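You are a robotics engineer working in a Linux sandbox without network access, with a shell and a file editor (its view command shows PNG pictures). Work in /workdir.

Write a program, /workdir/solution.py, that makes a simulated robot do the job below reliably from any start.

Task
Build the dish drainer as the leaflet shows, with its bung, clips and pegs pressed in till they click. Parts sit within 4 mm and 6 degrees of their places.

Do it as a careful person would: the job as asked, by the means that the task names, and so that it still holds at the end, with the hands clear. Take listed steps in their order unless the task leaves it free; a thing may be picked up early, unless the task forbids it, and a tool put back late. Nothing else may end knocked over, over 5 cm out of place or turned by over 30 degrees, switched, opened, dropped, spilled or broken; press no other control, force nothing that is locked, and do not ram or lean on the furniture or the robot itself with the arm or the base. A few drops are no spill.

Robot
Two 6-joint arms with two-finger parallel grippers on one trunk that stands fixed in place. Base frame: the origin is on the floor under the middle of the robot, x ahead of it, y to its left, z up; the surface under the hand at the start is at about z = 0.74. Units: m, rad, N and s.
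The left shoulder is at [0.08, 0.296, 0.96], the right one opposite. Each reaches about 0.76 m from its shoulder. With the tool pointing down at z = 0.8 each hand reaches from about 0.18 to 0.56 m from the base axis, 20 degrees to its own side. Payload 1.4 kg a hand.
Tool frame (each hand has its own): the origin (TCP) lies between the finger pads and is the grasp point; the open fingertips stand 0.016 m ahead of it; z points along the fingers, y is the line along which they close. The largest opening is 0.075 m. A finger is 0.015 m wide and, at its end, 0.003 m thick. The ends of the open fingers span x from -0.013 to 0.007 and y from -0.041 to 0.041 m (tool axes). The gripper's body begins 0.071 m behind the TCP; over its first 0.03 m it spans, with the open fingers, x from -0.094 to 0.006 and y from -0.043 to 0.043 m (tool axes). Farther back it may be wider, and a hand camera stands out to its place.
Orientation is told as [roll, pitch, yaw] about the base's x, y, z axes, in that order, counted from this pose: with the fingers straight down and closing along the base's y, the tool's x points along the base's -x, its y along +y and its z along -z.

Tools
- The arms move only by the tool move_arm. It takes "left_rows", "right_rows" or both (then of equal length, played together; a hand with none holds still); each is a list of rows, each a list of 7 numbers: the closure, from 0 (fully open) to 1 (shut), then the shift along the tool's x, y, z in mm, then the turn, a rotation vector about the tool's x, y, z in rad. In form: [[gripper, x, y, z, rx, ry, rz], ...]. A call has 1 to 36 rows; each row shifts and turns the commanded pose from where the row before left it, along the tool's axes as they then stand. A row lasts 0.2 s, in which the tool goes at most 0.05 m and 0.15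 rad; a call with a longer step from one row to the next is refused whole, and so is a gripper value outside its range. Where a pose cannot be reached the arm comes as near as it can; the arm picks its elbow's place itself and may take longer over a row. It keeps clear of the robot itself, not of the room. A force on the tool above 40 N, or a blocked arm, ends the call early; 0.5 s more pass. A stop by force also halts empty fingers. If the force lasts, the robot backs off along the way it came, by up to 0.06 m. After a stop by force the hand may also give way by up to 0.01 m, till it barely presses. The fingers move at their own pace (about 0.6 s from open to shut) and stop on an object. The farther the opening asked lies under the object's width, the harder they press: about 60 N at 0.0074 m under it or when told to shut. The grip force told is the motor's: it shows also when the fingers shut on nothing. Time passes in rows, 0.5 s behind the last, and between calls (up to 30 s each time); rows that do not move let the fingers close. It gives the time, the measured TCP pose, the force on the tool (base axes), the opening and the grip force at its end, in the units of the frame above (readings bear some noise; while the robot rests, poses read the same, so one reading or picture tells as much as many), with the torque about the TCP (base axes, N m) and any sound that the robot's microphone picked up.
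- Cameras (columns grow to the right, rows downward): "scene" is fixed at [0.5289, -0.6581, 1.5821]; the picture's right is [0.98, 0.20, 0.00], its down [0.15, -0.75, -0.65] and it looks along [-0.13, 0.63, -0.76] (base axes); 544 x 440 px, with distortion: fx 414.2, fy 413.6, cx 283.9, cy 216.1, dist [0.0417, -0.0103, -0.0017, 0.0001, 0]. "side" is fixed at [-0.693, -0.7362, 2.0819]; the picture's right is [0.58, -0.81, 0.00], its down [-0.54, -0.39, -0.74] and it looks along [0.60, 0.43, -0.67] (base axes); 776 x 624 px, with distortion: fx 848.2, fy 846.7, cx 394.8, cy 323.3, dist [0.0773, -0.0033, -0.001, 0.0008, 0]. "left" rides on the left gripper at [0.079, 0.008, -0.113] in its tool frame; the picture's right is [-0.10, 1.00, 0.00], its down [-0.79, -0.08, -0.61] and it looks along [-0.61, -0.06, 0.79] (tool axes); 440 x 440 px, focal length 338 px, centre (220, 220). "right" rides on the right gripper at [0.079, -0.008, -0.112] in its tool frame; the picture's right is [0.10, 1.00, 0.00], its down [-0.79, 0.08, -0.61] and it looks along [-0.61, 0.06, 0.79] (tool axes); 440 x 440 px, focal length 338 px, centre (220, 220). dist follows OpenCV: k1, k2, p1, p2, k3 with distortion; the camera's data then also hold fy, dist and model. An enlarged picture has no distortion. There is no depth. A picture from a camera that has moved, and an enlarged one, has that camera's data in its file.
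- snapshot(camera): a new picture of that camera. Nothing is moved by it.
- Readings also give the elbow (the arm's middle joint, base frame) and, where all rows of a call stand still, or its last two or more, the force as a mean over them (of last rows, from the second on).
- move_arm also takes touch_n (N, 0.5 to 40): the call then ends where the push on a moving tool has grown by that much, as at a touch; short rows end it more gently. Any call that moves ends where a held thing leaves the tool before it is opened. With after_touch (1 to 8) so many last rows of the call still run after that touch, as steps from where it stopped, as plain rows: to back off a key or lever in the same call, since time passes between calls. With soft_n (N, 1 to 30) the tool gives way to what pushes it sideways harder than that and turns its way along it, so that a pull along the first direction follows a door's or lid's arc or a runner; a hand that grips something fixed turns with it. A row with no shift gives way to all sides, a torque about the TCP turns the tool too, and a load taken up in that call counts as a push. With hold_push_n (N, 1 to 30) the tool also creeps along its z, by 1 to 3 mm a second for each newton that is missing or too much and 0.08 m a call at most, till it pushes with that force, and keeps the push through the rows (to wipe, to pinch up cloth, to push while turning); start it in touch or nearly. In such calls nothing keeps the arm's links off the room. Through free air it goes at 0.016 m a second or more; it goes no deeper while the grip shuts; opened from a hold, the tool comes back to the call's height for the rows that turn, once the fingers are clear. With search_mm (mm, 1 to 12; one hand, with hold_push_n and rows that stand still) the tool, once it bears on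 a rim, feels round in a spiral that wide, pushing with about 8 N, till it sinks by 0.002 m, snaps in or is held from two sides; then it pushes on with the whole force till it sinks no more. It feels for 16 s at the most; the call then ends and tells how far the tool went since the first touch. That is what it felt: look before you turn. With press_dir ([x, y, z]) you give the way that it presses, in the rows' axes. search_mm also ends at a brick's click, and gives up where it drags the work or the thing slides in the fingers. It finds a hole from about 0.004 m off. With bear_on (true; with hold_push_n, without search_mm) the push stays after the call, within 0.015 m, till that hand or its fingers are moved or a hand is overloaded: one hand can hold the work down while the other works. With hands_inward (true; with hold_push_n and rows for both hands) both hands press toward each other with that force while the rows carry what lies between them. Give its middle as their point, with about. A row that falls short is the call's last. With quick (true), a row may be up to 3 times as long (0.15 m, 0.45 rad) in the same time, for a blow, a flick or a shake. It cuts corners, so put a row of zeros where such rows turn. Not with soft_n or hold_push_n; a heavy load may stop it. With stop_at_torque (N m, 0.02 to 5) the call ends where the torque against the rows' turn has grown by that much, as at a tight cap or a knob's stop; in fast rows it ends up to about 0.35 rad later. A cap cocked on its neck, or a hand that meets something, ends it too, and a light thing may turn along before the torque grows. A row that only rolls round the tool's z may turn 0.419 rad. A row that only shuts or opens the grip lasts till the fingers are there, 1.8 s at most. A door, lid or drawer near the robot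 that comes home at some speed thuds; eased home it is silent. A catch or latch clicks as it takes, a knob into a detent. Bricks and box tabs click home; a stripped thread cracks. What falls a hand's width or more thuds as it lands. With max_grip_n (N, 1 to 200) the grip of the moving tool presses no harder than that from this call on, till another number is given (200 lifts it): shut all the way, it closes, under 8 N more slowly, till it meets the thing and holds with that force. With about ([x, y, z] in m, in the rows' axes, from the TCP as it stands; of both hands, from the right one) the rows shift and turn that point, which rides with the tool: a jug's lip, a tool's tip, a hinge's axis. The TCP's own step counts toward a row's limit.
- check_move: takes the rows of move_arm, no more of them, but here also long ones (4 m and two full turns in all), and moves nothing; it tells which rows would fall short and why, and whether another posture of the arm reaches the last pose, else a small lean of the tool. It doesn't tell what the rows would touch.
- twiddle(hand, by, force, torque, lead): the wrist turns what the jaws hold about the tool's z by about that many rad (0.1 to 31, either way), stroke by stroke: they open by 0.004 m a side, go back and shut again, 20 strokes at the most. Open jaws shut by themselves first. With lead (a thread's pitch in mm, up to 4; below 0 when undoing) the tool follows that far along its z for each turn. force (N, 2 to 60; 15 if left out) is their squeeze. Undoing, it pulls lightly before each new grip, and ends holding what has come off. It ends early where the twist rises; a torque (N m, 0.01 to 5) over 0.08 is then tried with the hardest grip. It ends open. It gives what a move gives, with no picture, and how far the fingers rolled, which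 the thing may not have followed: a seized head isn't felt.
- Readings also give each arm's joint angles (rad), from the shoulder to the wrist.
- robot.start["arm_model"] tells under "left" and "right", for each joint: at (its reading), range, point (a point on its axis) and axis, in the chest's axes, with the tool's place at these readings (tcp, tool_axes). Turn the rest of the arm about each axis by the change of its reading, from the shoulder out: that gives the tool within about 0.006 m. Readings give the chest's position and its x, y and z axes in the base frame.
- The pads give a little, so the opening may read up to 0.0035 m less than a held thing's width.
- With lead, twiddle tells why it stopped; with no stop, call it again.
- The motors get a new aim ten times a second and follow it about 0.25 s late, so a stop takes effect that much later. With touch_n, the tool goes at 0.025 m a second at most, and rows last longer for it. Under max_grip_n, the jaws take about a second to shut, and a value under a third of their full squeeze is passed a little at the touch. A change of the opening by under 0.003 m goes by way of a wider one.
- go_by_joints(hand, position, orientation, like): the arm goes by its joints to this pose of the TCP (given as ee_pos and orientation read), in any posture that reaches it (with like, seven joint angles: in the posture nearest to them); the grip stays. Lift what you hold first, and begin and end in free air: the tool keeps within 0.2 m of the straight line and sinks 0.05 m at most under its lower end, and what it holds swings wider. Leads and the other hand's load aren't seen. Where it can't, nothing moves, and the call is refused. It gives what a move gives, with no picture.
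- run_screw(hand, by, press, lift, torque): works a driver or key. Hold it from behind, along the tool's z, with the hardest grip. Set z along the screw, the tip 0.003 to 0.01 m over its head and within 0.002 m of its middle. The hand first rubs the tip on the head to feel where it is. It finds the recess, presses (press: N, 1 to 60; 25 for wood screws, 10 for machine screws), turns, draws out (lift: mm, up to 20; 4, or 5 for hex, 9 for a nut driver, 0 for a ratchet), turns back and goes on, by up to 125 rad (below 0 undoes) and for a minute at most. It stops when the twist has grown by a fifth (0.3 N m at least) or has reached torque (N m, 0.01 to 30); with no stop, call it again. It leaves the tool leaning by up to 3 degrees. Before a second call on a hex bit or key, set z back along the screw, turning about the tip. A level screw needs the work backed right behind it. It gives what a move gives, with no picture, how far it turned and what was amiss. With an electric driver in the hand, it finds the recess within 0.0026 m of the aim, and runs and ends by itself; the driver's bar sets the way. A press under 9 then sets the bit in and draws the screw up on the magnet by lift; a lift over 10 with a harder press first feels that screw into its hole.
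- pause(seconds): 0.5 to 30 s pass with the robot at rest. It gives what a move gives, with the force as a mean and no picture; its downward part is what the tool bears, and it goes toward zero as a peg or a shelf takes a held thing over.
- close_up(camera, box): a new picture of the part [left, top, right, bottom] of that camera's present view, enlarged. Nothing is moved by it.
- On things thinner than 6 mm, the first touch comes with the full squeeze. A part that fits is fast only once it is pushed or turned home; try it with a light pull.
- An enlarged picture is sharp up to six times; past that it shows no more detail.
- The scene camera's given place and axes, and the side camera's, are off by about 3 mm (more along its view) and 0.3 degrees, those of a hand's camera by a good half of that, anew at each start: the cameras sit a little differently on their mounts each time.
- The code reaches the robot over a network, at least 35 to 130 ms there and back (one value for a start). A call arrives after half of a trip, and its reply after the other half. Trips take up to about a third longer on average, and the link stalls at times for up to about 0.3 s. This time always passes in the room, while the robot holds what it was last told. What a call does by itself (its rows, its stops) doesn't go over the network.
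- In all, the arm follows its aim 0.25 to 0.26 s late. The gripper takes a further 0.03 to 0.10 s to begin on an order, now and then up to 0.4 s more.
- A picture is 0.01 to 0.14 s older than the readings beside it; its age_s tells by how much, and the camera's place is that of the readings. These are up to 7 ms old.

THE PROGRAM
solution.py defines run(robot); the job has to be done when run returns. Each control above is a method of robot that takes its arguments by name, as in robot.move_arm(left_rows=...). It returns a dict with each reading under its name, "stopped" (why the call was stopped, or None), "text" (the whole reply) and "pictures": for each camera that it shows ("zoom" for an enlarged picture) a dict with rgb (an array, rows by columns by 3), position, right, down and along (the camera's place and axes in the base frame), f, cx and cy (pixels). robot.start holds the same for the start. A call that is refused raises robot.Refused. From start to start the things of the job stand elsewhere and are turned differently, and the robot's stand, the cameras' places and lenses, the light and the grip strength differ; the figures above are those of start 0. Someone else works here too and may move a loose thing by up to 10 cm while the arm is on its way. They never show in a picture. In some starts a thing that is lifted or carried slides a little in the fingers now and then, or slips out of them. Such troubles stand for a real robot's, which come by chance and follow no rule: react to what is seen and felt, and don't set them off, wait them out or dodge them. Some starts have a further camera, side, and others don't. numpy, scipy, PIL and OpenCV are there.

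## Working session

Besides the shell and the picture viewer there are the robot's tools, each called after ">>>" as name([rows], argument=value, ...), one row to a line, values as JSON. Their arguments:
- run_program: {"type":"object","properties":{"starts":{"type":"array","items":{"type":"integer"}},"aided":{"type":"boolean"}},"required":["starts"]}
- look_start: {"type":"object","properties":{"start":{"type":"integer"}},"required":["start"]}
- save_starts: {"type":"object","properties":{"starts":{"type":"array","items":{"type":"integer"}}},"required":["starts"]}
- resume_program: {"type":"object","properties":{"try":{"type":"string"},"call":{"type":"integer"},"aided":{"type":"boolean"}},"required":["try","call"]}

Start 0 reads:
clock: 0.0
left_ee_pos: [0.3167, 0.2386, 0.9988]
left_orientation: [0.001, -0.01, 0.0]
left_force: [-0.9, 1.0, 0.5]
left_moment: [-0.01, 0.01, 0.0]
left_finger_gap: 0.075
left_grasp_force: 0.1
left_joint angles: [0.204, 0.126, 0.0, 1.614, 1.391, 1.574, 0.204]
left_elbow: [0.1112, 0.2877, 1.2215]
right_ee_pos: [0.2846, -0.4307, 0.9828]
right_orientation: [-0.014, -0.003, -0.004]
right_force: [-0.9, 0.5, 0.1]
right_moment: [0.04, -0.01, -0.04]
right_finger_gap: 0.0748
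right_grasp_force: 0.0
right_joint angles: [-0.447, 0.093, 0.0, 1.717, 1.323, 1.583, -0.443]
right_elbow: [0.0973, -0.3169, 1.2226]
chest position: [0.0, -0.0001, 0.9599]
chest axes: [[1.0, 0.0, 0.0], [0.0, 1.0, 0.0], [0.0, 0.0, 1.0]]
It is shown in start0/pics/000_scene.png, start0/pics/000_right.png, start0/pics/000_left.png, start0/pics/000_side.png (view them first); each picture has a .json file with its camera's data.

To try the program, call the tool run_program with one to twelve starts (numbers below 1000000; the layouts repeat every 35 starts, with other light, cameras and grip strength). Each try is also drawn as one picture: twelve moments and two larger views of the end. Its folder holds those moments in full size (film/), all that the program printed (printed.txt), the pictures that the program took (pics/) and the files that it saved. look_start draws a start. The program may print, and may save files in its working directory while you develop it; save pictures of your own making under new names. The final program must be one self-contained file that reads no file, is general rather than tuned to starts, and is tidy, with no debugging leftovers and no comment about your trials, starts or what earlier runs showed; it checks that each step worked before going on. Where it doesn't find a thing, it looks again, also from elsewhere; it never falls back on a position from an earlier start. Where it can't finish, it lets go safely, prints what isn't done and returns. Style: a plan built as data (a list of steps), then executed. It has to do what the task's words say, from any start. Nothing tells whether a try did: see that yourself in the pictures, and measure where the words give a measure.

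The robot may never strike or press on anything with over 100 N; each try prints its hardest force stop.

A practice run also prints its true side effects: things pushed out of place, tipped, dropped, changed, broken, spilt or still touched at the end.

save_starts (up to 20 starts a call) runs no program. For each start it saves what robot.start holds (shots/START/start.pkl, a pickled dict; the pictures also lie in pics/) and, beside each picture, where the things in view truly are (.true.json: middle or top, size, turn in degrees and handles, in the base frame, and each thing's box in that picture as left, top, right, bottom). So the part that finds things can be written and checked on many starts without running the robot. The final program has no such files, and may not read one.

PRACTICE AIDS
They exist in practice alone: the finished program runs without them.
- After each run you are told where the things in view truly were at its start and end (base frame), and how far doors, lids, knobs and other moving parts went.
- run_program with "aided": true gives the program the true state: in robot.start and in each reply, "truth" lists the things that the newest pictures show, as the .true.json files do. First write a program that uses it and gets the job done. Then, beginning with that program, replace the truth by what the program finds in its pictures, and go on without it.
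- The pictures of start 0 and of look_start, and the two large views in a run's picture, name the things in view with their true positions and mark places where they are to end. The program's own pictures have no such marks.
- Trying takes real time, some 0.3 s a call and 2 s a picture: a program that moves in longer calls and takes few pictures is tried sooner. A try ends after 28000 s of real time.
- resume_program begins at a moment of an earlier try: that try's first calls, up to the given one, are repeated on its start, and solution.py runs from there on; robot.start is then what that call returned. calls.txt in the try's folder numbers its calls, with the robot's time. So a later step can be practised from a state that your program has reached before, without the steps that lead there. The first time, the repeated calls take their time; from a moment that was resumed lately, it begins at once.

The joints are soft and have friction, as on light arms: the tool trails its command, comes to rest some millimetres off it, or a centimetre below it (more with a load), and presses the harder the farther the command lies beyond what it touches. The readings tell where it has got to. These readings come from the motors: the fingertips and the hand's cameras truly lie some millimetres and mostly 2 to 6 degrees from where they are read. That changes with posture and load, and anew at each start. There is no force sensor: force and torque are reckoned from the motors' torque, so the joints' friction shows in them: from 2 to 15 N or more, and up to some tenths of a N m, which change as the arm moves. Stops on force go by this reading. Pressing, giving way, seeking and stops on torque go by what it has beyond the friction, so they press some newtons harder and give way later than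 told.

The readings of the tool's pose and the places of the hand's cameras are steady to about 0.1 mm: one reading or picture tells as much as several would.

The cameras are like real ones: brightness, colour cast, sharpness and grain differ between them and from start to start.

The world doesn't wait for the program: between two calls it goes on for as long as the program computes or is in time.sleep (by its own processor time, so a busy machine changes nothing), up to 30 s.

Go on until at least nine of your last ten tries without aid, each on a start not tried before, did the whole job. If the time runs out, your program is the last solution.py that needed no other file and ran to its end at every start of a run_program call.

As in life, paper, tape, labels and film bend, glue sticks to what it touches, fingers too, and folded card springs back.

```bash
cd /workdir; ls -laR . | head -50; cat start0/pics/*.json; nproc; free -g; python3 -V; pip list 2>/dev/null
```

```text
.:
total 16
drwxr-xr-x  4 agent agent 4096 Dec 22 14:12 .
drwxr-xr-x 22 root  root  4096 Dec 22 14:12 ..
drwxr-xr-x  2 agent agent 4096 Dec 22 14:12 pics
drwxr-xr-x  3 agent agent 4096 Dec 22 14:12 start0

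./pics:
total 8
drwxr-xr-x 2 agent agent 4096 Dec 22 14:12 .
drwxr-xr-x 4 agent agent 4096 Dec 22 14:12 ..

./start0:
total 12
drwxr-xr-x 3 agent agent 4096 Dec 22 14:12 .
drwxr-xr-x 4 agent agent 4096 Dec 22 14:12 ..
drwxr-xr-x 2 agent agent 4096 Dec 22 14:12 pics

./start0/pics:
total 1400
drwxr-xr-x 2 agent agent   4096 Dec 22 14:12 .
drwxr-xr-x 3 agent agent   4096 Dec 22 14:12 ..
-rw-r--r-- 1 agent agent    197 Jan  1  1970 000_left.json
-rw-r--r-- 1 agent agent 246756 Jan  1  1970 000_left.png
-rw-r--r-- 1 agent agent    199 Jan  1  1970 000_right.json
-rw-r--r-- 1 agent agent 230271 Jan  1  1970 000_right.png
-rw-r--r-- 1 agent agent    277 Jan  1  1970 000_scene.json
-rw-r--r-- 1 agent agent 343868 Jan  1  1970 000_scene.png
-rw-r--r-- 1 agent agent    277 Jan  1  1970 000_side.json
-rw-r--r-- 1 agent agent 577735 Jan  1  1970 000_side.png
{"position": [0.2367, 0.2456, 1.1112], "right": [0.098, 0.9952, 0.0029], "down": [0.7805, -0.0786, 0.6202], "along": [0.6174, -0.0586, -0.7844], "f": 337.7, "cx": 220.0, "cy": 220.0, "age_s": 0.04}{"position": [0.2055, -0.4368, 1.0944], "right": [-0.0944, 0.9954, -0.0152], "down": [0.7855, 0.0838, 0.6133], "along": [0.6117, 0.046, -0.7897], "f": 337.7, "cx": 220.0, "cy": 220.0, "age_s": 0.037}{"position": [0.5289, -0.6581, 1.5821], "right": [0.9798, 0.2001, 0.0], "down": [0.1529, -0.7486, -0.6451], "along": [-0.1291, 0.6321, -0.7641], "f": 414.2, "cx": 283.9, "cy": 216.1, "fy": 413.6, "dist": [0.0417, -0.0103, -0.0017, 0.0001, 0], "model": "radial", "age_s": 0.083}{"position": [-0.693, -0.7362, 2.0819], "right": [0.5842, -0.8116, 0.0], "down": [-0.5445, -0.3919, -0.7416], "along": [0.6019, 0.4332, -0.6709], "f": 848.2, "cx": 394.8, "cy": 323.3, "fy": 846.7, "dist": [0.0773, -0.0033, -0.001, 0.0008, 0], "model": "radial", "age_s":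 0.072}2
               total        used        free      shared  buff/cache   available
Mem:               3           0           3           0           0           3
Swap:              0           0           0
Python 3.13.15
```

View /workdir/start0/pics/000_scene.png

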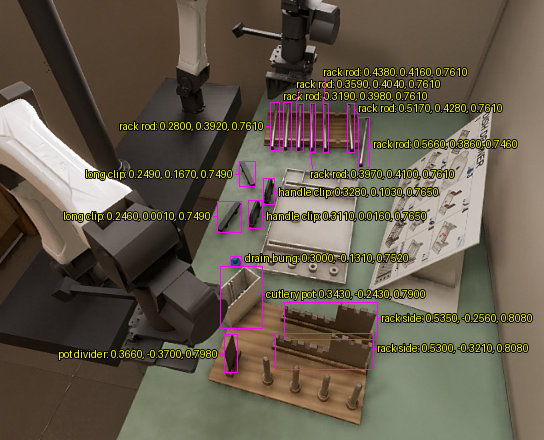

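View /workdir/start0/pics/000_right.png

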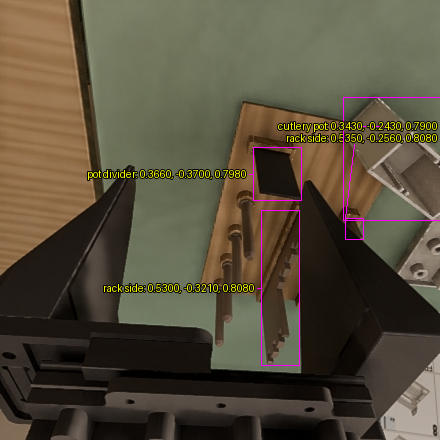

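View /workdir/start0/pics/000_left.png

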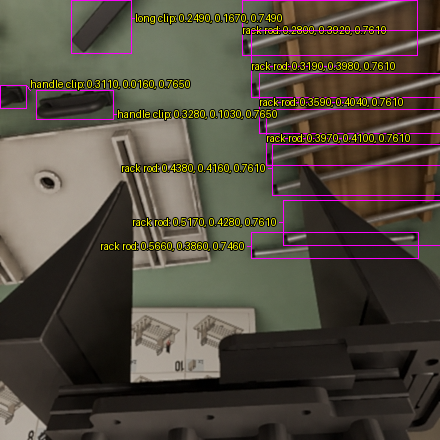

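View /workdir/start0/pics/000_side.png

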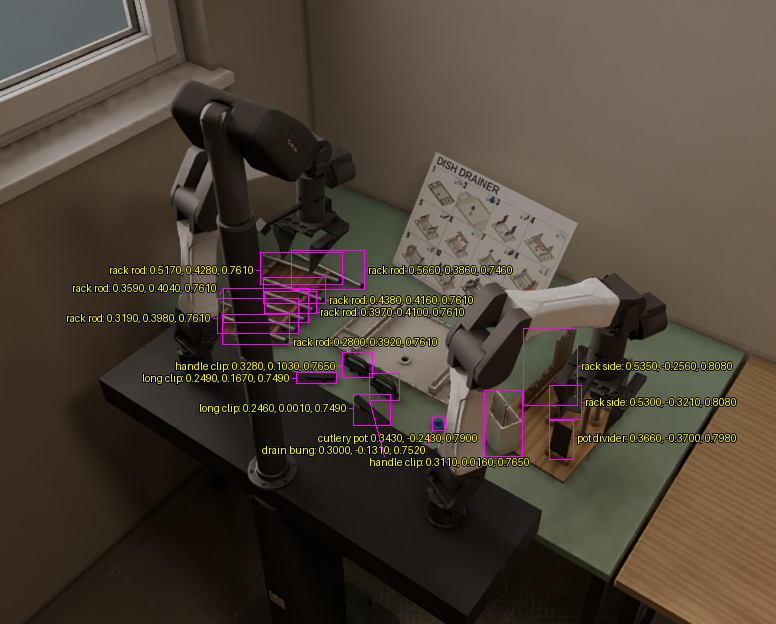

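```bash
cd /workdir; cat > solution.py <<'E'
import numpy as np
from PIL import Image
def run(robot):
    s=robot.start
    print(s.keys())
    print(s['text'])
    print(s.get('truth'))
    print(s['arm_model'])
    r=robot.close_up(camera='side',box=[390,145,590,325])
    print(r['text'])
    print({k:v for k,v in r['pictures']['zoom'].items() if k!='rgb'}, r['pictures']['zoom']['rgb'].shape)
    r=robot.close_up(camera='side',box=[410,145,510,245])
    r=robot.close_up(camera='side',box=[480,180,580,280])
    r=robot.close_up(camera='side',box=[390,200,490,300])
    r=robot.close_up(camera='side',box=[460,230,560,330])
    r=robot.close_up(camera='scene',box=[360,110,490,300])
    r=robot.close_up(camera='scene',box=[200,150,370,320])
    r=robot.close_up(camera='scene',box=[200,260,390,430])
    r=robot.close_up(camera='scene',box=[250,80,390,200])
E
```

```text
(no output)
```

>>> run_program(starts=[0], aided=true)

```text
start 0: the program ran to its end; ended at 1 s after 9 calls; force stops 0; side effects: none; picture: runs/001_start0/film.png
truly, at the start (base frame, m): rack side middle [0.535, -0.256, 0.808], turned -94.0 degrees; rack side middle [0.53, -0.321, 0.808], turned -94.0 degrees; rack rod middle [0.28, 0.392, 0.761], turned -81.0 degrees; rack rod middle [0.319, 0.398, 0.761], turned -81.0 degrees; rack rod middle [0.359, 0.404, 0.761], turned -81.0 degrees; rack rod middle [0.397, 0.41, 0.761], turned -81.0 degrees; rack rod middle [0.438, 0.416, 0.761], turned -81.0 degrees; rack rod middle [0.566, 0.386, 0.746], turned -91.0 degrees; rack rod middle [0.517, 0.428, 0.761], turned -81.0 degrees; cutlery pot middle [0.343, -0.243, 0.79], turned -28.0 degrees; pot divider middle [0.366, -0.37, 0.798], turned -94.0 degrees; drain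 bung middle [0.3, -0.131, 0.752], turned -123.0 degrees; long clip middle [0.249, 0.167, 0.749], turned 33.0 degrees; handle clip middle [0.328, 0.103, 0.765], turned 0.0 degrees; long clip middle [0.246, 0.001, 0.749], turned -12.0 degrees; handle clip middle [0.311, 0.016, 0.765], turned -3.0 degrees
truly, at the end (base frame, m): rack side middle [0.535, -0.256, 0.808], turned -94.0 degrees; rack side middle [0.53, -0.321, 0.808], turned -94.0 degrees; rack rod middle [0.28, 0.392, 0.761], turned -81.0 degrees; rack rod middle [0.319, 0.398, 0.761], turned -81.0 degrees; rack rod middle [0.359, 0.404, 0.761], turned -81.0 degrees; rack rod middle [0.397, 0.41, 0.761], turned -81.0 degrees; rack rod middle [0.438, 0.416, 0.761], turned -81.0 degrees; rack rod middle [0.566, 0.386, 0.746], turned -91.0 degrees; rack rod middle [0.517, 0.428, 0.761], turned -81.0 degrees; cutlery pot middle [0.343, -0.243, 0.79], turned -28.0 degrees; pot divider middle [0.366, -0.37, 0.798], turned -94.0 degrees; drain bung middle [0.3, -0.131, 0.752], turned -123.0 degrees; long clip middle [0.249, 0.167, 0.749], turned 33.0 degrees; handle clip middle [0.328, 0.103, 0.765], turned 0.0 degrees; long clip middle [0.246, 0.001, 0.749], turned -12.0 degrees; handle clip middle [0.311, 0.016, 0.765], turned -3.0 degrees
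': [0.3, -0.131, 0.752], 'size': [0.026, 0.026, 0.024], 'yaw': -123.0, 'tilt': 0, 'foot_top_z': [0.74, 0.764]}, {'name': 'long clip', 'centre': [0.249, 0.167, 0.749], 'size': [0.015, 0.104, 0.018], 'yaw': 33.0, 'tilt': 0, 'foot_top_z': [0.74, 0.758]}, {'name': 'handle clip', 'centre': [0.328, 0.103, 0.765], 'size': [0.015, 0.072, 0.05], 'yaw': 0.0, 'tilt': 0, 'foot_top_z': [0.74, 0.79]}, {'name': 'long clip', 'centre': [0.246, 0.001, 0.749], 'size': [0.015, 0.104, 0.018], 'yaw': -12.0, 'tilt': 0, 'foot_top_z': [0.74, 0.758]}, {'name': 'handle clip', 'centre': [0.311, 0.016, 0.765], 'size': [0.015, 0.072, 0.05], 'yaw': -3.0, 'tilt': 0, 'foot_top_z': [0.74, 0.79]}]
{'left': {'at': [0.20438, 0.12584, 0.0, 1.61513, 1.39138, 1.57499, 0.20403], 'range': [[-2.58309, 3.01942], [-1.53589, 2.05949], [0.0, 0.0], [0.03491, 3.05433], [-1.53589, 1.53589], [0.03491, 3.10669], [-2.05949, 2.05949]], 'point': [[0.06, 0.3, -0.0409], [0.0796, 0.2959, 0.0], [0.0796, 0.2959, 0.0], [0.112, 0.2892, 0.2619], [0.3584, 0.2381, 0.2796], [0.3978, 0.23, 0.2059], [0.3595, 0.2381, 0.1703]], 'axis': [[0.0, 0.0, -1.0], [0.2029, 0.9792, 0.0], [0.0, 0.0, 0.0], [0.2029, 0.9792, 0.0], [0.2029, 0.9792, 0.0], [0.9792, -0.2029, 0.0093], [-0.0099, -0.0022, 0.9999]], 'slides': [False, False, False, False, False, False, False], 'tcp': [0.3168, 0.2384, 0.0388], 'tool_axes': [[-1.0, 0.0002, -0.0099], [0.0002, 1.0, 0.0022], [0.0099, 0.0022, -0.9999]]}, 'right': {'at': [-0.44698, 0.09285, 0.0, 1.71723, 1.32279, 1.58232, -0.44419], 'range': [[-2.58309, 3.01942], [-1.53589, 2.05949], [0.0, 0.0], [0.03491, 3.05433], [-1.53589, 1.53589], [0.03491, 3.10669], [-2.05949, 2.05949]], 'point': [[0.06, -0.3, -0.0409], [0.078, -0.3086, 0.0], [0.078, -0.3086, 0.0], [0.1001, -0.3192, 0.2629], [0.3276, -0.4282, 0.2631], [0.3638, -0.4456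, 0.1894], [0.3282, -0.429, 0.1538]], 'axis': [[0.0, 0.0, 1.0], [0.4322, 0.9018, 0.0], [0.0, 0.0, 0.0], [0.4322, 0.9018, 0.0], [0.4322, 0.9018, 0.0], [-0.9017, 0.4322, -0.0088], [0.0029, -0.0142, -0.9999]], 'slides': [False, False, False, False, False, False, False], 'tcp': [0.2846, -0.4308, 0.0227], 'tool_axes': [[-1.0, 0.0029, -0.0029], [0.0029, 0.9999, -0.0142], [0.0029, -0.0142, -0.9999]]}}
3.50 times; it has an f, cx and cy of its own
{'position': array([-0.693 , -0.7362,  2.0819]), 'right': array([ 0.5842, -0.8116,  0.    ]), 'down': array([-0.5445, -0.3919, -0.7416]), 'along': array([ 0.6019,  0.4332, -0.6709]), 'f': 2967.9, 'cx': 56.4, 'cy': 622.4, 'age_s': 0.076} (628, 776, 3)
```

>>> save_starts(starts=[0,1,2,3,4,5,6,7,8,9,10,11])

```text
shots/0: start.pkl, pics/000_scene.true.json, pics/000_right.true.json, pics/000_left.true.json, pics/000_side.true.json
shots/1: start.pkl, pics/000_scene.true.json, pics/000_right.true.json, pics/000_left.true.json, pics/000_side.true.json
shots/2: start.pkl, pics/000_scene.true.json, pics/000_right.true.json, pics/000_left.true.json, pics/000_side.true.json
shots/3: start.pkl, pics/000_scene.true.json, pics/000_right.true.json, pics/000_left.true.json, pics/000_side.true.json
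shots/4: start.pkl, pics/000_scene.true.json, pics/000_right.true.json, pics/000_left.true.json, pics/000_side.true.json
shots/5: start.pkl, pics/000_scene.true.json, pics/000_right.true.json, pics/000_left.true.json, pics/000_side.true.json
shots/6: start.pkl, pics/000_scene.true.json, pics/000_right.true.json, pics/000_left.true.json, pics/000_side.true.json
shots/7: start.pkl, pics/000_scene.true.json, pics/000_right.true.json, pics/000_left.true.json, pics/000_side.true.json
shots/8: start.pkl, pics/000_scene.true.json, pics/000_right.true.json, pics/000_left.true.json, pics/000_side.true.json
shots/9: start.pkl, pics/000_scene.true.json, pics/000_right.true.json, pics/000_left.true.json, pics/000_side.true.json
shots/10: start.pkl, pics/000_scene.true.json, pics/000_right.true.json, pics/000_left.true.json, pics/000_side.true.json
shots/11: start.pkl, pics/000_scene.true.json, pics/000_right.true.json, pics/000_left.true.json, pics/000_side.true.json
```

```bash
cd /workdir; ls -R runs/001_start0; cat runs/001_start0/printed.txt | head -c 6000; cat runs/001_start0/calls.txt; cat shots/0/pics/000_scene.true.json; ls shots/*/pics | head -30
```

```text
runs/001_start0:
calls.txt
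film
film.png
pics
printed.txt
solution.py

runs/001_start0/film:
00_0s.png
01_0s.png
02_0s.png
03_0s.png
04_0s.png
05_0s.png
06_1s.png
07_1s.png
08_1s.png
09_1s.png
10_1s.png
11_1s.png

runs/001_start0/pics:
000_left.json
000_left.png
000_right.json
000_right.png
000_scene.json
000_scene.png
000_side.json
000_side.png
001_zoom.json
001_zoom.png
002_zoom.json
002_zoom.png
003_zoom.json
003_zoom.png
004_zoom.json
004_zoom.png
005_zoom.json
005_zoom.png
006_zoom.json
006_zoom.png
007_zoom.json
007_zoom.png
008_zoom.json
008_zoom.png
009_zoom.json
009_zoom.png
dict_keys(['stopped', 'text', 'clock', 'left_ee_pos', 'left_orientation', 'left_force', 'left_moment', 'left_finger_gap', 'left_grasp_force', 'left_joint angles', 'left_elbow', 'right_ee_pos', 'right_orientation', 'right_force', 'right_moment', 'right_finger_gap', 'right_grasp_force', 'right_joint angles', 'right_elbow', 'chest position', 'chest axes', 'truth', 'pictures', 'arm_model'])
clock: 0.0
left_ee_pos: [0.3167, 0.2386, 0.9988]
left_orientation: [0.001, -0.01, 0.0]
left_force: [-0.9, 1.0, 0.5]
left_moment: [-0.01, 0.01, 0.0]
left_finger_gap: 0.075
left_grasp_force: 0.1
left_joint angles: [0.204, 0.126, 0.0, 1.614, 1.391, 1.574, 0.204]
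left_elbow: [0.1112, 0.2877, 1.2215]
right_ee_pos: [0.2846, -0.4307, 0.9828]
right_orientation: [-0.014, -0.003, -0.004]
right_force: [-0.9, 0.5, 0.1]
right_moment: [0.04, -0.01, -0.04]
right_finger_gap: 0.0748
right_grasp_force: 0.0
right_joint angles: [-0.447, 0.093, 0.0, 1.717, 1.323, 1.583, -0.443]
right_elbow: [0.0973, -0.3169, 1.2226]
chest position: [0.0, -0.0001, 0.9599]
chest axes: [[1.0, 0.0, 0.0], [0.0, 1.0, 0.0], [0.0, 0.0, 1.0]]
[{'name': 'rack side', 'centre': [0.535, -0.256, 0.808], 'size': [0.008, 0.18, 0.12], 'yaw': -94.0, 'tilt': 0, 'foot_top_z': [0.748, 0.868]}, {'name': 'rack side', 'centre': [0.53, -0.321, 0.808], 'size': [0.008, 0.18, 0.12], 'yaw': -94.0, 'tilt': 0, 'foot_top_z': [0.748, 0.868]}, {'name': 'rack rod', 'centre': [0.28, 0.392, 0.761], 'size': [0.231, 0.013, 0.013], 'yaw': -81.0, 'tilt': 8, 'foot_top_z': [0.754, 0.768]}, {'name': 'rack rod', 'centre': [0.319, 0.398, 0.761], 'size': [0.231, 0.013, 0.013], 'yaw': -81.0, 'tilt': 8, 'foot_top_z': [0.754, 0.768]}, {'name': 'rack rod', 'centre': [0.359, 0.404, 0.761], 'size': [0.231, 0.013, 0.013], 'yaw': -81.0, 'tilt': 8, 'foot_top_z': [0.754, 0.768]}, {'name': 'rack rod', 'centre': [0.397, 0.41, 0.761], 'size': [0.231, 0.013, 0.013], 'yaw': -81.0, 'tilt': 8, 'foot_top_z': [0.754, 0.768]}, {'name': 'rack rod', 'centre': [0.438, 0.416, 0.761], 'size': [0.231, 0.013, 0.013], 'yaw': -81.0, 'tilt': 8, 'foot_top_z': [0.754, 0.768]}, {'name': 'rack rod', 'centre': [0.566, 0.386, 0.746], 'size': [0.231, 0.013, 0.013], 'yaw': -91.0, 'tilt': 0, 'foot_top_z': [0.74, 0.753]}, {'name': 'rack rod', 'centre': [0.517, 0.428, 0.761], 'size': [0.231, 0.013, 0.013], 'yaw': -81.0, 'tilt': 8, 'foot_top_z': [0.754, 0.768]}, {'name': 'cutlery pot', 'centre': [0.343, -0.243, 0.79], 'size': [0.046, 0.096, 0.085], 'yaw':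 -28.0, 'tilt': 0, 'foot_top_z': [0.748, 0.833]}, {'name': 'pot divider', 'centre': [0.366, -0.37, 0.798], 'size': [0.039, 0.003, 0.1], 'yaw': -94.0, 'tilt': 0, 'foot_top_z': [0.748, 0.848]}, {'name': 'drain bung', 'centre': [0.3, -0.131, 0.752], 'size': [0.026, 0.026, 0.024], 'yaw': -123.0, 'tilt': 0, 'foot_top_z': [0.74, 0.764]}, {'name': 'long clip', 'centre': [0.249, 0.167, 0.749], 'size': [0.015, 0.104, 0.018], 'yaw': 33.0, 'tilt': 0, 'foot_top_z': [0.74, 0.758]}, {'name': 'handle clip', 'centre': [0.328, 0.103, 0.765], 'size': [0.015, 0.072, 0.05], 'yaw': 0.0, 'tilt': 0, 'foot_top_z': [0.74, 0.79]}, {'name': 'long clip', 'centre': [0.246, 0.001, 0.749], 'size': [0.015, 0.104, 0.018], 'yaw': -12.0, 'tilt': 0, 'foot_top_z': [0.74, 0.758]}, {'name': 'handle clip', 'centre': [0.311, 0.016, 0.765], 'size': [0.015, 0.072, 0.05], 'yaw': -3.0, 'tilt': 0, 'foot_top_z': [0.74, 0.79]}]
{'left': {'at': [0.20438, 0.12584, 0.0, 1.61513, 1.39138, 1.57499, 0.20403], 'range': [[-2.58309, 3.01942], [-1.53589, 2.05949], [0.0, 0.0], [0.03491, 3.05433], [-1.53589, 1.53589], [0.03491, 3.10669], [-2.05949, 2.05949]], 'point': [[0.06, 0.3, -0.0409], [0.0796, 0.2959, 0.0], [0.0796, 0.2959, 0.0], [0.112, 0.2892, 0.2619], [0.3584, 0.2381, 0.2796], [0.3978, 0.23, 0.2059], [0.3595, 0.2381, 0.1703]], 'axis': [[0.0, 0.0, -1.0], [0.2029, 0.9792, 0.0], [0.0, 0.0, 0.0], [0.2029, 0.9792, 0.0], [0.2029, 0.9792, 0.0], [0.9792, -0.2029, 0.0093], [-0.0099, -0.0022, 0.9999]], 'slides': [False, False, False, False, False, False, False], 'tcp': [0.3168, 0.2384, 0.0388], 'tool_axes': [[-1.0, 0.0002, -0.0099], [0.0002, 1.0, 0.0022], [0.0099, 0.0022, -0.9999]]}, 'right': {'at': [-0.44698, 0.09285, 0.0, 1.71723, 1.32279, 1.58232, -0.44419], 'range': [[-2.58309, 3.01942], [-1.53589, 2.05949], [0.0, 0.0], [0.03491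, 3.05433], [-1.53589, 1.53589], [0.03491, 3.10669], [-2.05949, 2.05949]], 'point': [[0.06, -0.3, -0.0409], [0.078, -0.3086, 0.0], [0.078, -0.3086, 0.0], [0.1001, -0.3192, 0.2629], [0.3276, -0.4282, 0.2631], [0.3638, -0.4456, 0.1894], [0.3282, -0.429, 0.1538]], 'axis': [[0.0, 0.0, 1.0], [0.4322, 0.9018, 0.0], [0.0, 0.0, 0.0], [0.4322, 0.9018, 0.0], [0.4322, 0.9018, 0.0], [-0.9017, 0.4322, -0.0088], [0.0029, -0.0142, -0.9999]], 'slides': [False, False, False, False, False, False, False], 'tcp': [0.2846, -0.4308, 0.0227], 'tool_axes': [[-1.0, 0.0029, -0.0029], [0.0029, 0.9999, -0.0142], [0.0029, -0.0142, -0.9999]]}}
3.50 times; it has an f, cx and cy of its own
{'position': array([-0.693 , -0.7362,  2.0819]), 'right': array([ 0.5842, -0.8116,  0.    ]), 'down': array([-0.5445, -0.3919, -0.7416]), 'along': array([ 0.6019,  0.4332, -0.6709]), 'f': 2967.9, 'cx': 56.4, 'cy': 622.4, 'age_s': 0.076} (628, 776, 3)
1 0.1 s close_up
2 0.2 s close_up
3 0.3 s close_up
4 0.4 s close_up
5 0.5 s close_up
6 0.6 s close_up
7 0.6 s close_up
8 0.7 s close_up
9 0.8 s close_up
{"time_s": 0.0, "things": [{"name": "rack side", "centre": [0.535, -0.256, 0.808], "size": [0.008, 0.18, 0.12], "yaw": -94.0, "tilt": 0, "foot_top_z": [0.748, 0.868], "box": [284, 302, 377, 339]}, {"name": "rack side", "centre": [0.53, -0.321, 0.808], "size": [0.008, 0.18, 0.12], "yaw": -94.0, "tilt": 0, "foot_top_z": [0.748, 0.868], "box": [275, 333, 373, 369]}, {"name": "rack rod", "centre": [0.28, 0.392, 0.761], "size": [0.231, 0.013, 0.013], "yaw": -81.0, "tilt": 8, "foot_top_z": [0.754, 0.768], "box": [270, 102, 279, 150]}, {"name": "rack rod", "centre": [0.319, 0.398, 0.761], "size": [0.231, 0.013, 0.013], "yaw": -81.0, "tilt": 8, "foot_top_z": [0.754, 0.768], "box": [283, 102, 291, 151]}, {"name": "rack rod", "centre":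 [0.359, 0.404, 0.761], "size": [0.231, 0.013, 0.013], "yaw": -81.0, "tilt": 8, "foot_top_z": [0.754, 0.768], "box": [296, 103, 303, 151]}, {"name": "rack rod", "centre": [0.397, 0.41, 0.761], "size": [0.231, 0.013, 0.013], "yaw": -81.0, "tilt": 8, "foot_top_z": [0.754, 0.768], "box": [310, 103, 315, 152]}, {"name": "rack rod", "centre": [0.438, 0.416, 0.761], "size": [0.231, 0.013, 0.013], "yaw": -81.0, "tilt": 8, "foot_top_z": [0.754, 0.768], "box": [323, 103, 328, 152]}, {"name": "rack rod", "centre": [0.566, 0.386, 0.746], "size": [0.231, 0.013, 0.013], "yaw": -91.0, "tilt": 0, "foot_top_z": [0.74, 0.753], "box": [358, 117, 369, 167]}, {"name": "rack rod", "centre": [0.517, 0.428, 0.761], "size": [0.231, 0.013, 0.013], "yaw": -81.0, "tilt": 8, "foot_top_z": [0.754, 0.768], "box": [347, 103, 354, 152]}, {"name": "cutlery pot", "centre": [0.343, -0.243, 0.79], "size": [0.046, 0.096, 0.085], "yaw": -28.0, "tilt": 0, "foot_top_z": [0.748, 0.833], "box": [220, 266, 262, 328]}, {"name": "pot divider", "centre": [0.366, -0.37, 0.798], "size": [0.039, 0.003, 0.1], "yaw": -94.0, "tilt": 0, "foot_top_z": [0.748, 0.848], "box": [224, 334, 237, 372]}, {"name": "drain bung", "centre": [0.3, -0.131, 0.752], "size": [0.026, 0.026, 0.024], "yaw": -123.0, "tilt": 0, "foot_top_z": [0.74, 0.764], "box": [230, 256, 241, 267]}, {"name": "long clip", "centre": [0.249, 0.167, 0.749], "size": [0.015, 0.104, 0.018], "yaw": 33.0, "tilt": 0, "foot_top_z": [0.74, 0.758], "box": [239, 161, 255, 186]}, {"name": "handle clip", "centre": [0.328, 0.103, 0.765], "size": [0.015, 0.072, 0.05], "yaw": 0.0, "tilt": 0, "foot_top_z": [0.74, 0.79], "box": [263, 178, 274, 204]}, {"name": "long clip", "centre": [0.246, 0.001, 0.749], "size": [0.015, 0.104, 0.018], "yaw": -12.0, "tilt": 0, "foot_top_z": [0.74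, 0.758], "box": [217, 201, 241, 232]}, {"name": "handle clip", "centre": [0.311, 0.016, 0.765], "size": [0.015, 0.072, 0.05], "yaw": -3.0, "tilt": 0, "foot_top_z": [0.74, 0.79], "box": [248, 200, 262, 228]}]}shots/0/pics:
000_left.json
000_left.png
000_left.true.json
000_right.json
000_right.png
000_right.true.json
000_scene.json
000_scene.png
000_scene.true.json
000_side.json
000_side.png
000_side.true.json

shots/1/pics:
000_left.json
000_left.png
000_left.true.json
000_right.json
000_right.png
000_right.true.json
000_scene.json
000_scene.png
000_scene.true.json
000_side.json
000_side.png
000_side.true.json

shots/10/pics:
000_left.json
```

View /workdir/runs/001_start0/pics/001_zoom.png

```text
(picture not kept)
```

View /workdir/runs/001_start0/pics/007_zoom.png

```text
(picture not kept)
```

View /workdir/runs/001_start0/pics/008_zoom.png

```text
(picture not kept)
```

View /workdir/runs/001_start0/film.png

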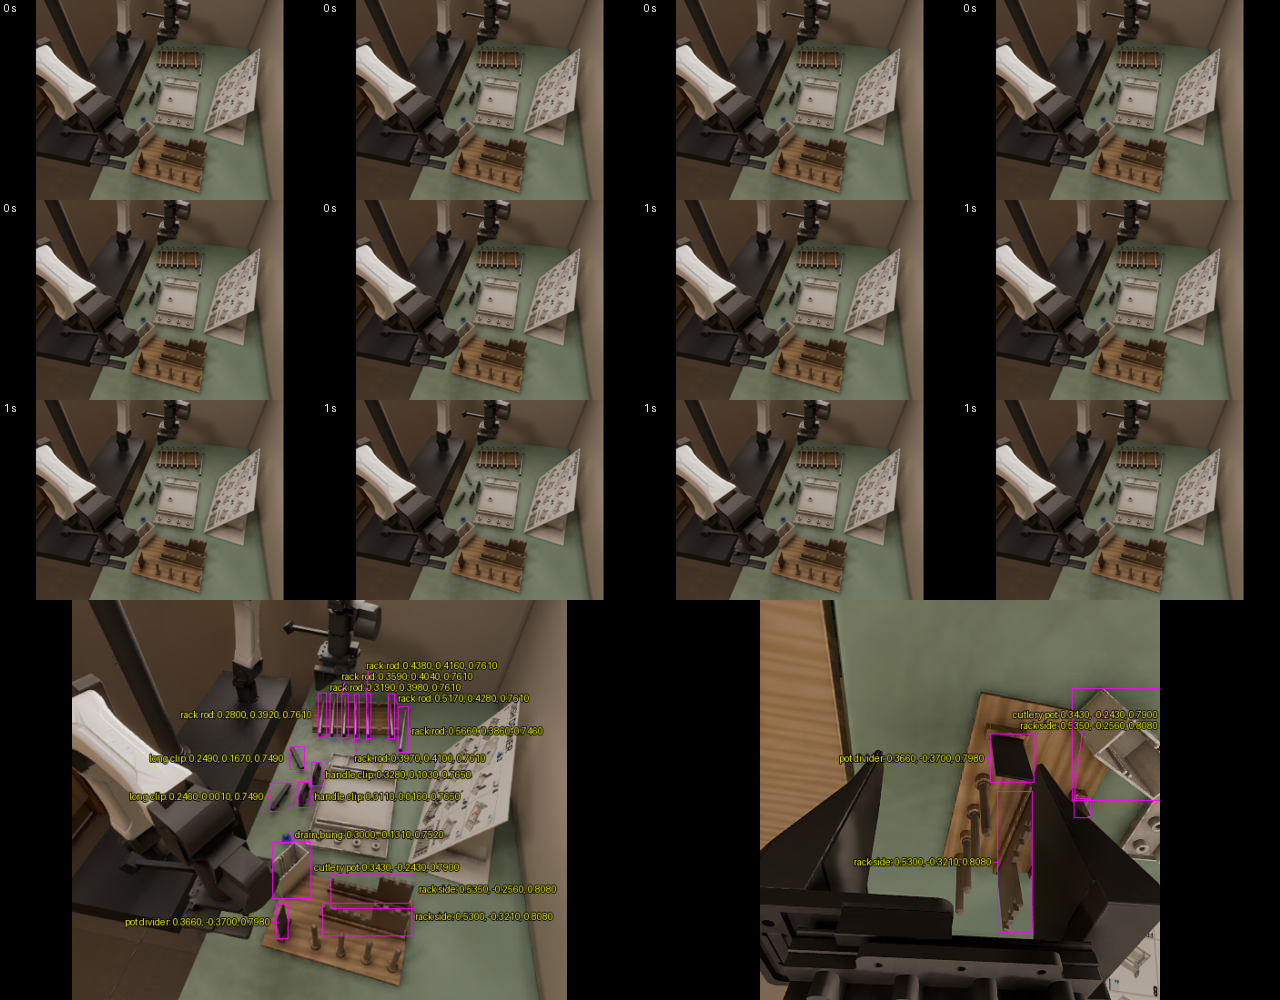

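```bash
cd /workdir; python3 -c "
import numpy,scipy,cv2,PIL;print(numpy.__version__,scipy.__version__,cv2.__version__,PIL.__version__)
import pickle,json
from PIL import Image
ims=[]
for i in range(12):
    s=pickle.load(open(f'shots/{i}/start.pkl','rb'))
    p=s['pictures']
    print(i,list(p),p['scene']['position'],p['scene']['f'],p['scene']['rgb'].shape,p['left']['rgb'].shape,p['left']['f'],s['left_ee_pos'],s['right_ee_pos'],s['chest position'])
    ims.append(Image.fromarray(p['scene']['rgb']))
for k in range(2):
  W=Image.new('RGB',(544*3,440*2))
  for i in range(6): W.paste(ims[k*6+i],((i%3)*544,(i//3)*440))
  W.save(f'pics/m{k}.png')
"; python3 -c "import numba" ; python3 -c "import torch"; python3 -c "import mujoco"; python3 -c "import matplotlib"; which gcc g++ cc
```

```text
2.3.5 1.16.1 4.12.0 12.3.0
0 ['scene', 'right', 'left', 'side'] [ 0.5289 -0.6581  1.5821] 414.2 (440, 544, 3) (440, 440, 3) 337.7 [0.3167, 0.2386, 0.9988] [0.2846, -0.4307, 0.9828] [0.0, -0.0001, 0.9599]
1 ['scene', 'right', 'left', 'side'] [0.4558 0.6456 1.7018] 392.9 (440, 544, 3) (440, 440, 3) 337.7 [0.3175, 0.2339, 0.9768] [0.2982, -0.4019, 0.9534] [0.0, -0.0001, 0.9601]
2 ['scene', 'right', 'left', 'side'] [ 0.7015 -0.6082  1.582 ] 437.8 (440, 544, 3) (440, 440, 3) 337.7 [0.3167, 0.2364, 0.9551] [0.2928, -0.4178, 0.9529] [-0.0, -0.0, 0.96]
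3 ['scene', 'right', 'left', 'side'] [0.1839 0.6572 1.7065] 458.2 (440, 544, 3) (440, 440, 3) 337.7 [0.2398, 0.4841, 1.017] [0.2791, -0.4373, 1.0115] [-0.0001, 0.0, 0.96]
4 ['scene', 'right', 'left', 'side'] [-0.0377 -0.8163  1.7893] 607.9 (440, 544, 3) (440, 440, 3) 337.7 [0.3244, 0.415, 0.9543] [0.3131, -0.3566, 0.9545] [-0.0001, 0.0001, 0.96]
5 ['scene', 'right', 'left', 'side'] [ 0.7529 -0.7492  1.4171] 496.7 (440, 544, 3) (440, 440, 3) 337.7 [0.3289, 0.2194, 0.955] [0.2873, -0.4267, 0.9961] [-0.0, 0.0, 0.9599]
6 ['scene', 'right', 'left', 'side'] [ 0.6809 -0.6759  1.5765] 444.5 (440, 544, 3) (440, 440, 3) 337.7 [0.3171, 0.2334, 0.955] [0.2881, -0.4213, 0.9791] [0.0, 0.0, 0.96]
7 ['scene', 'right', 'left', 'side'] [ 0.7778 -0.5898  1.5119] 415.8 (440, 544, 3) (440, 440, 3) 337.7 [0.3401, 0.3142, 0.9553] [0.2728, 0.0007, 0.9554] [-0.0, -0.0, 0.96]
8 ['scene', 'right', 'left', 'side'] [ 0.7843 -0.6642  1.6898] 374.0 (440, 544, 3) (440, 440, 3) 337.7 [0.2638, 0.4644, 0.9967] [0.2633, -0.463, 0.9821] [0.0001, -0.0, 0.9598]
9 ['scene', 'right', 'left', 'side'] [ 0.7176 -0.5988  1.6387] 389.5 (440, 544, 3) (440, 440, 3) 337.7 [0.3497, 0.3108, 0.9556] [0.3, -0.3929, 0.9526] [-0.0, 0.0001, 0.9599]
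10 ['scene', 'right', 'left', 'side'] [ 0.7013 -0.5051  1.7212] 402.5 (440, 544, 3) (440, 440, 3) 337.7 [0.3098, 0.1216, 0.9944] [0.292, -0.1624, 1.0209] [0.0001, -0.0002, 0.9601]
11 ['scene', 'right', 'left', 'side'] [ 0.7395 -0.4789  1.6739] 387.7 (440, 544, 3) (440, 440, 3) 337.7 [0.191, 0.5251, 0.9948] [0.307, -0.3816, 0.9519] [-0.0001, -0.0001, 0.9601]Traceback (most recent call last):
  File "<string>", line 1, in <module>
    import numba
ModuleNotFoundError: No module named 'numba'
Traceback (most recent call last):
  File "<string>", line 1, in <module>
    import torch
ModuleNotFoundError: No module named 'torch'
Traceback (most recent call last):
  File "<string>", line 1, in <module>
    import matplotlib
ModuleNotFoundError: No module named 'matplotlib'
which: no gcc in (/usr/local/sbin:/usr/local/bin:/usr/sbin:/usr/bin:/sbin:/bin)
which: no g++ in (/usr/local/sbin:/usr/local/bin:/usr/sbin:/usr/bin:/sbin:/bin)
which: no cc in (/usr/local/sbin:/usr/local/bin:/usr/sbin:/usr/bin:/sbin:/bin)
```

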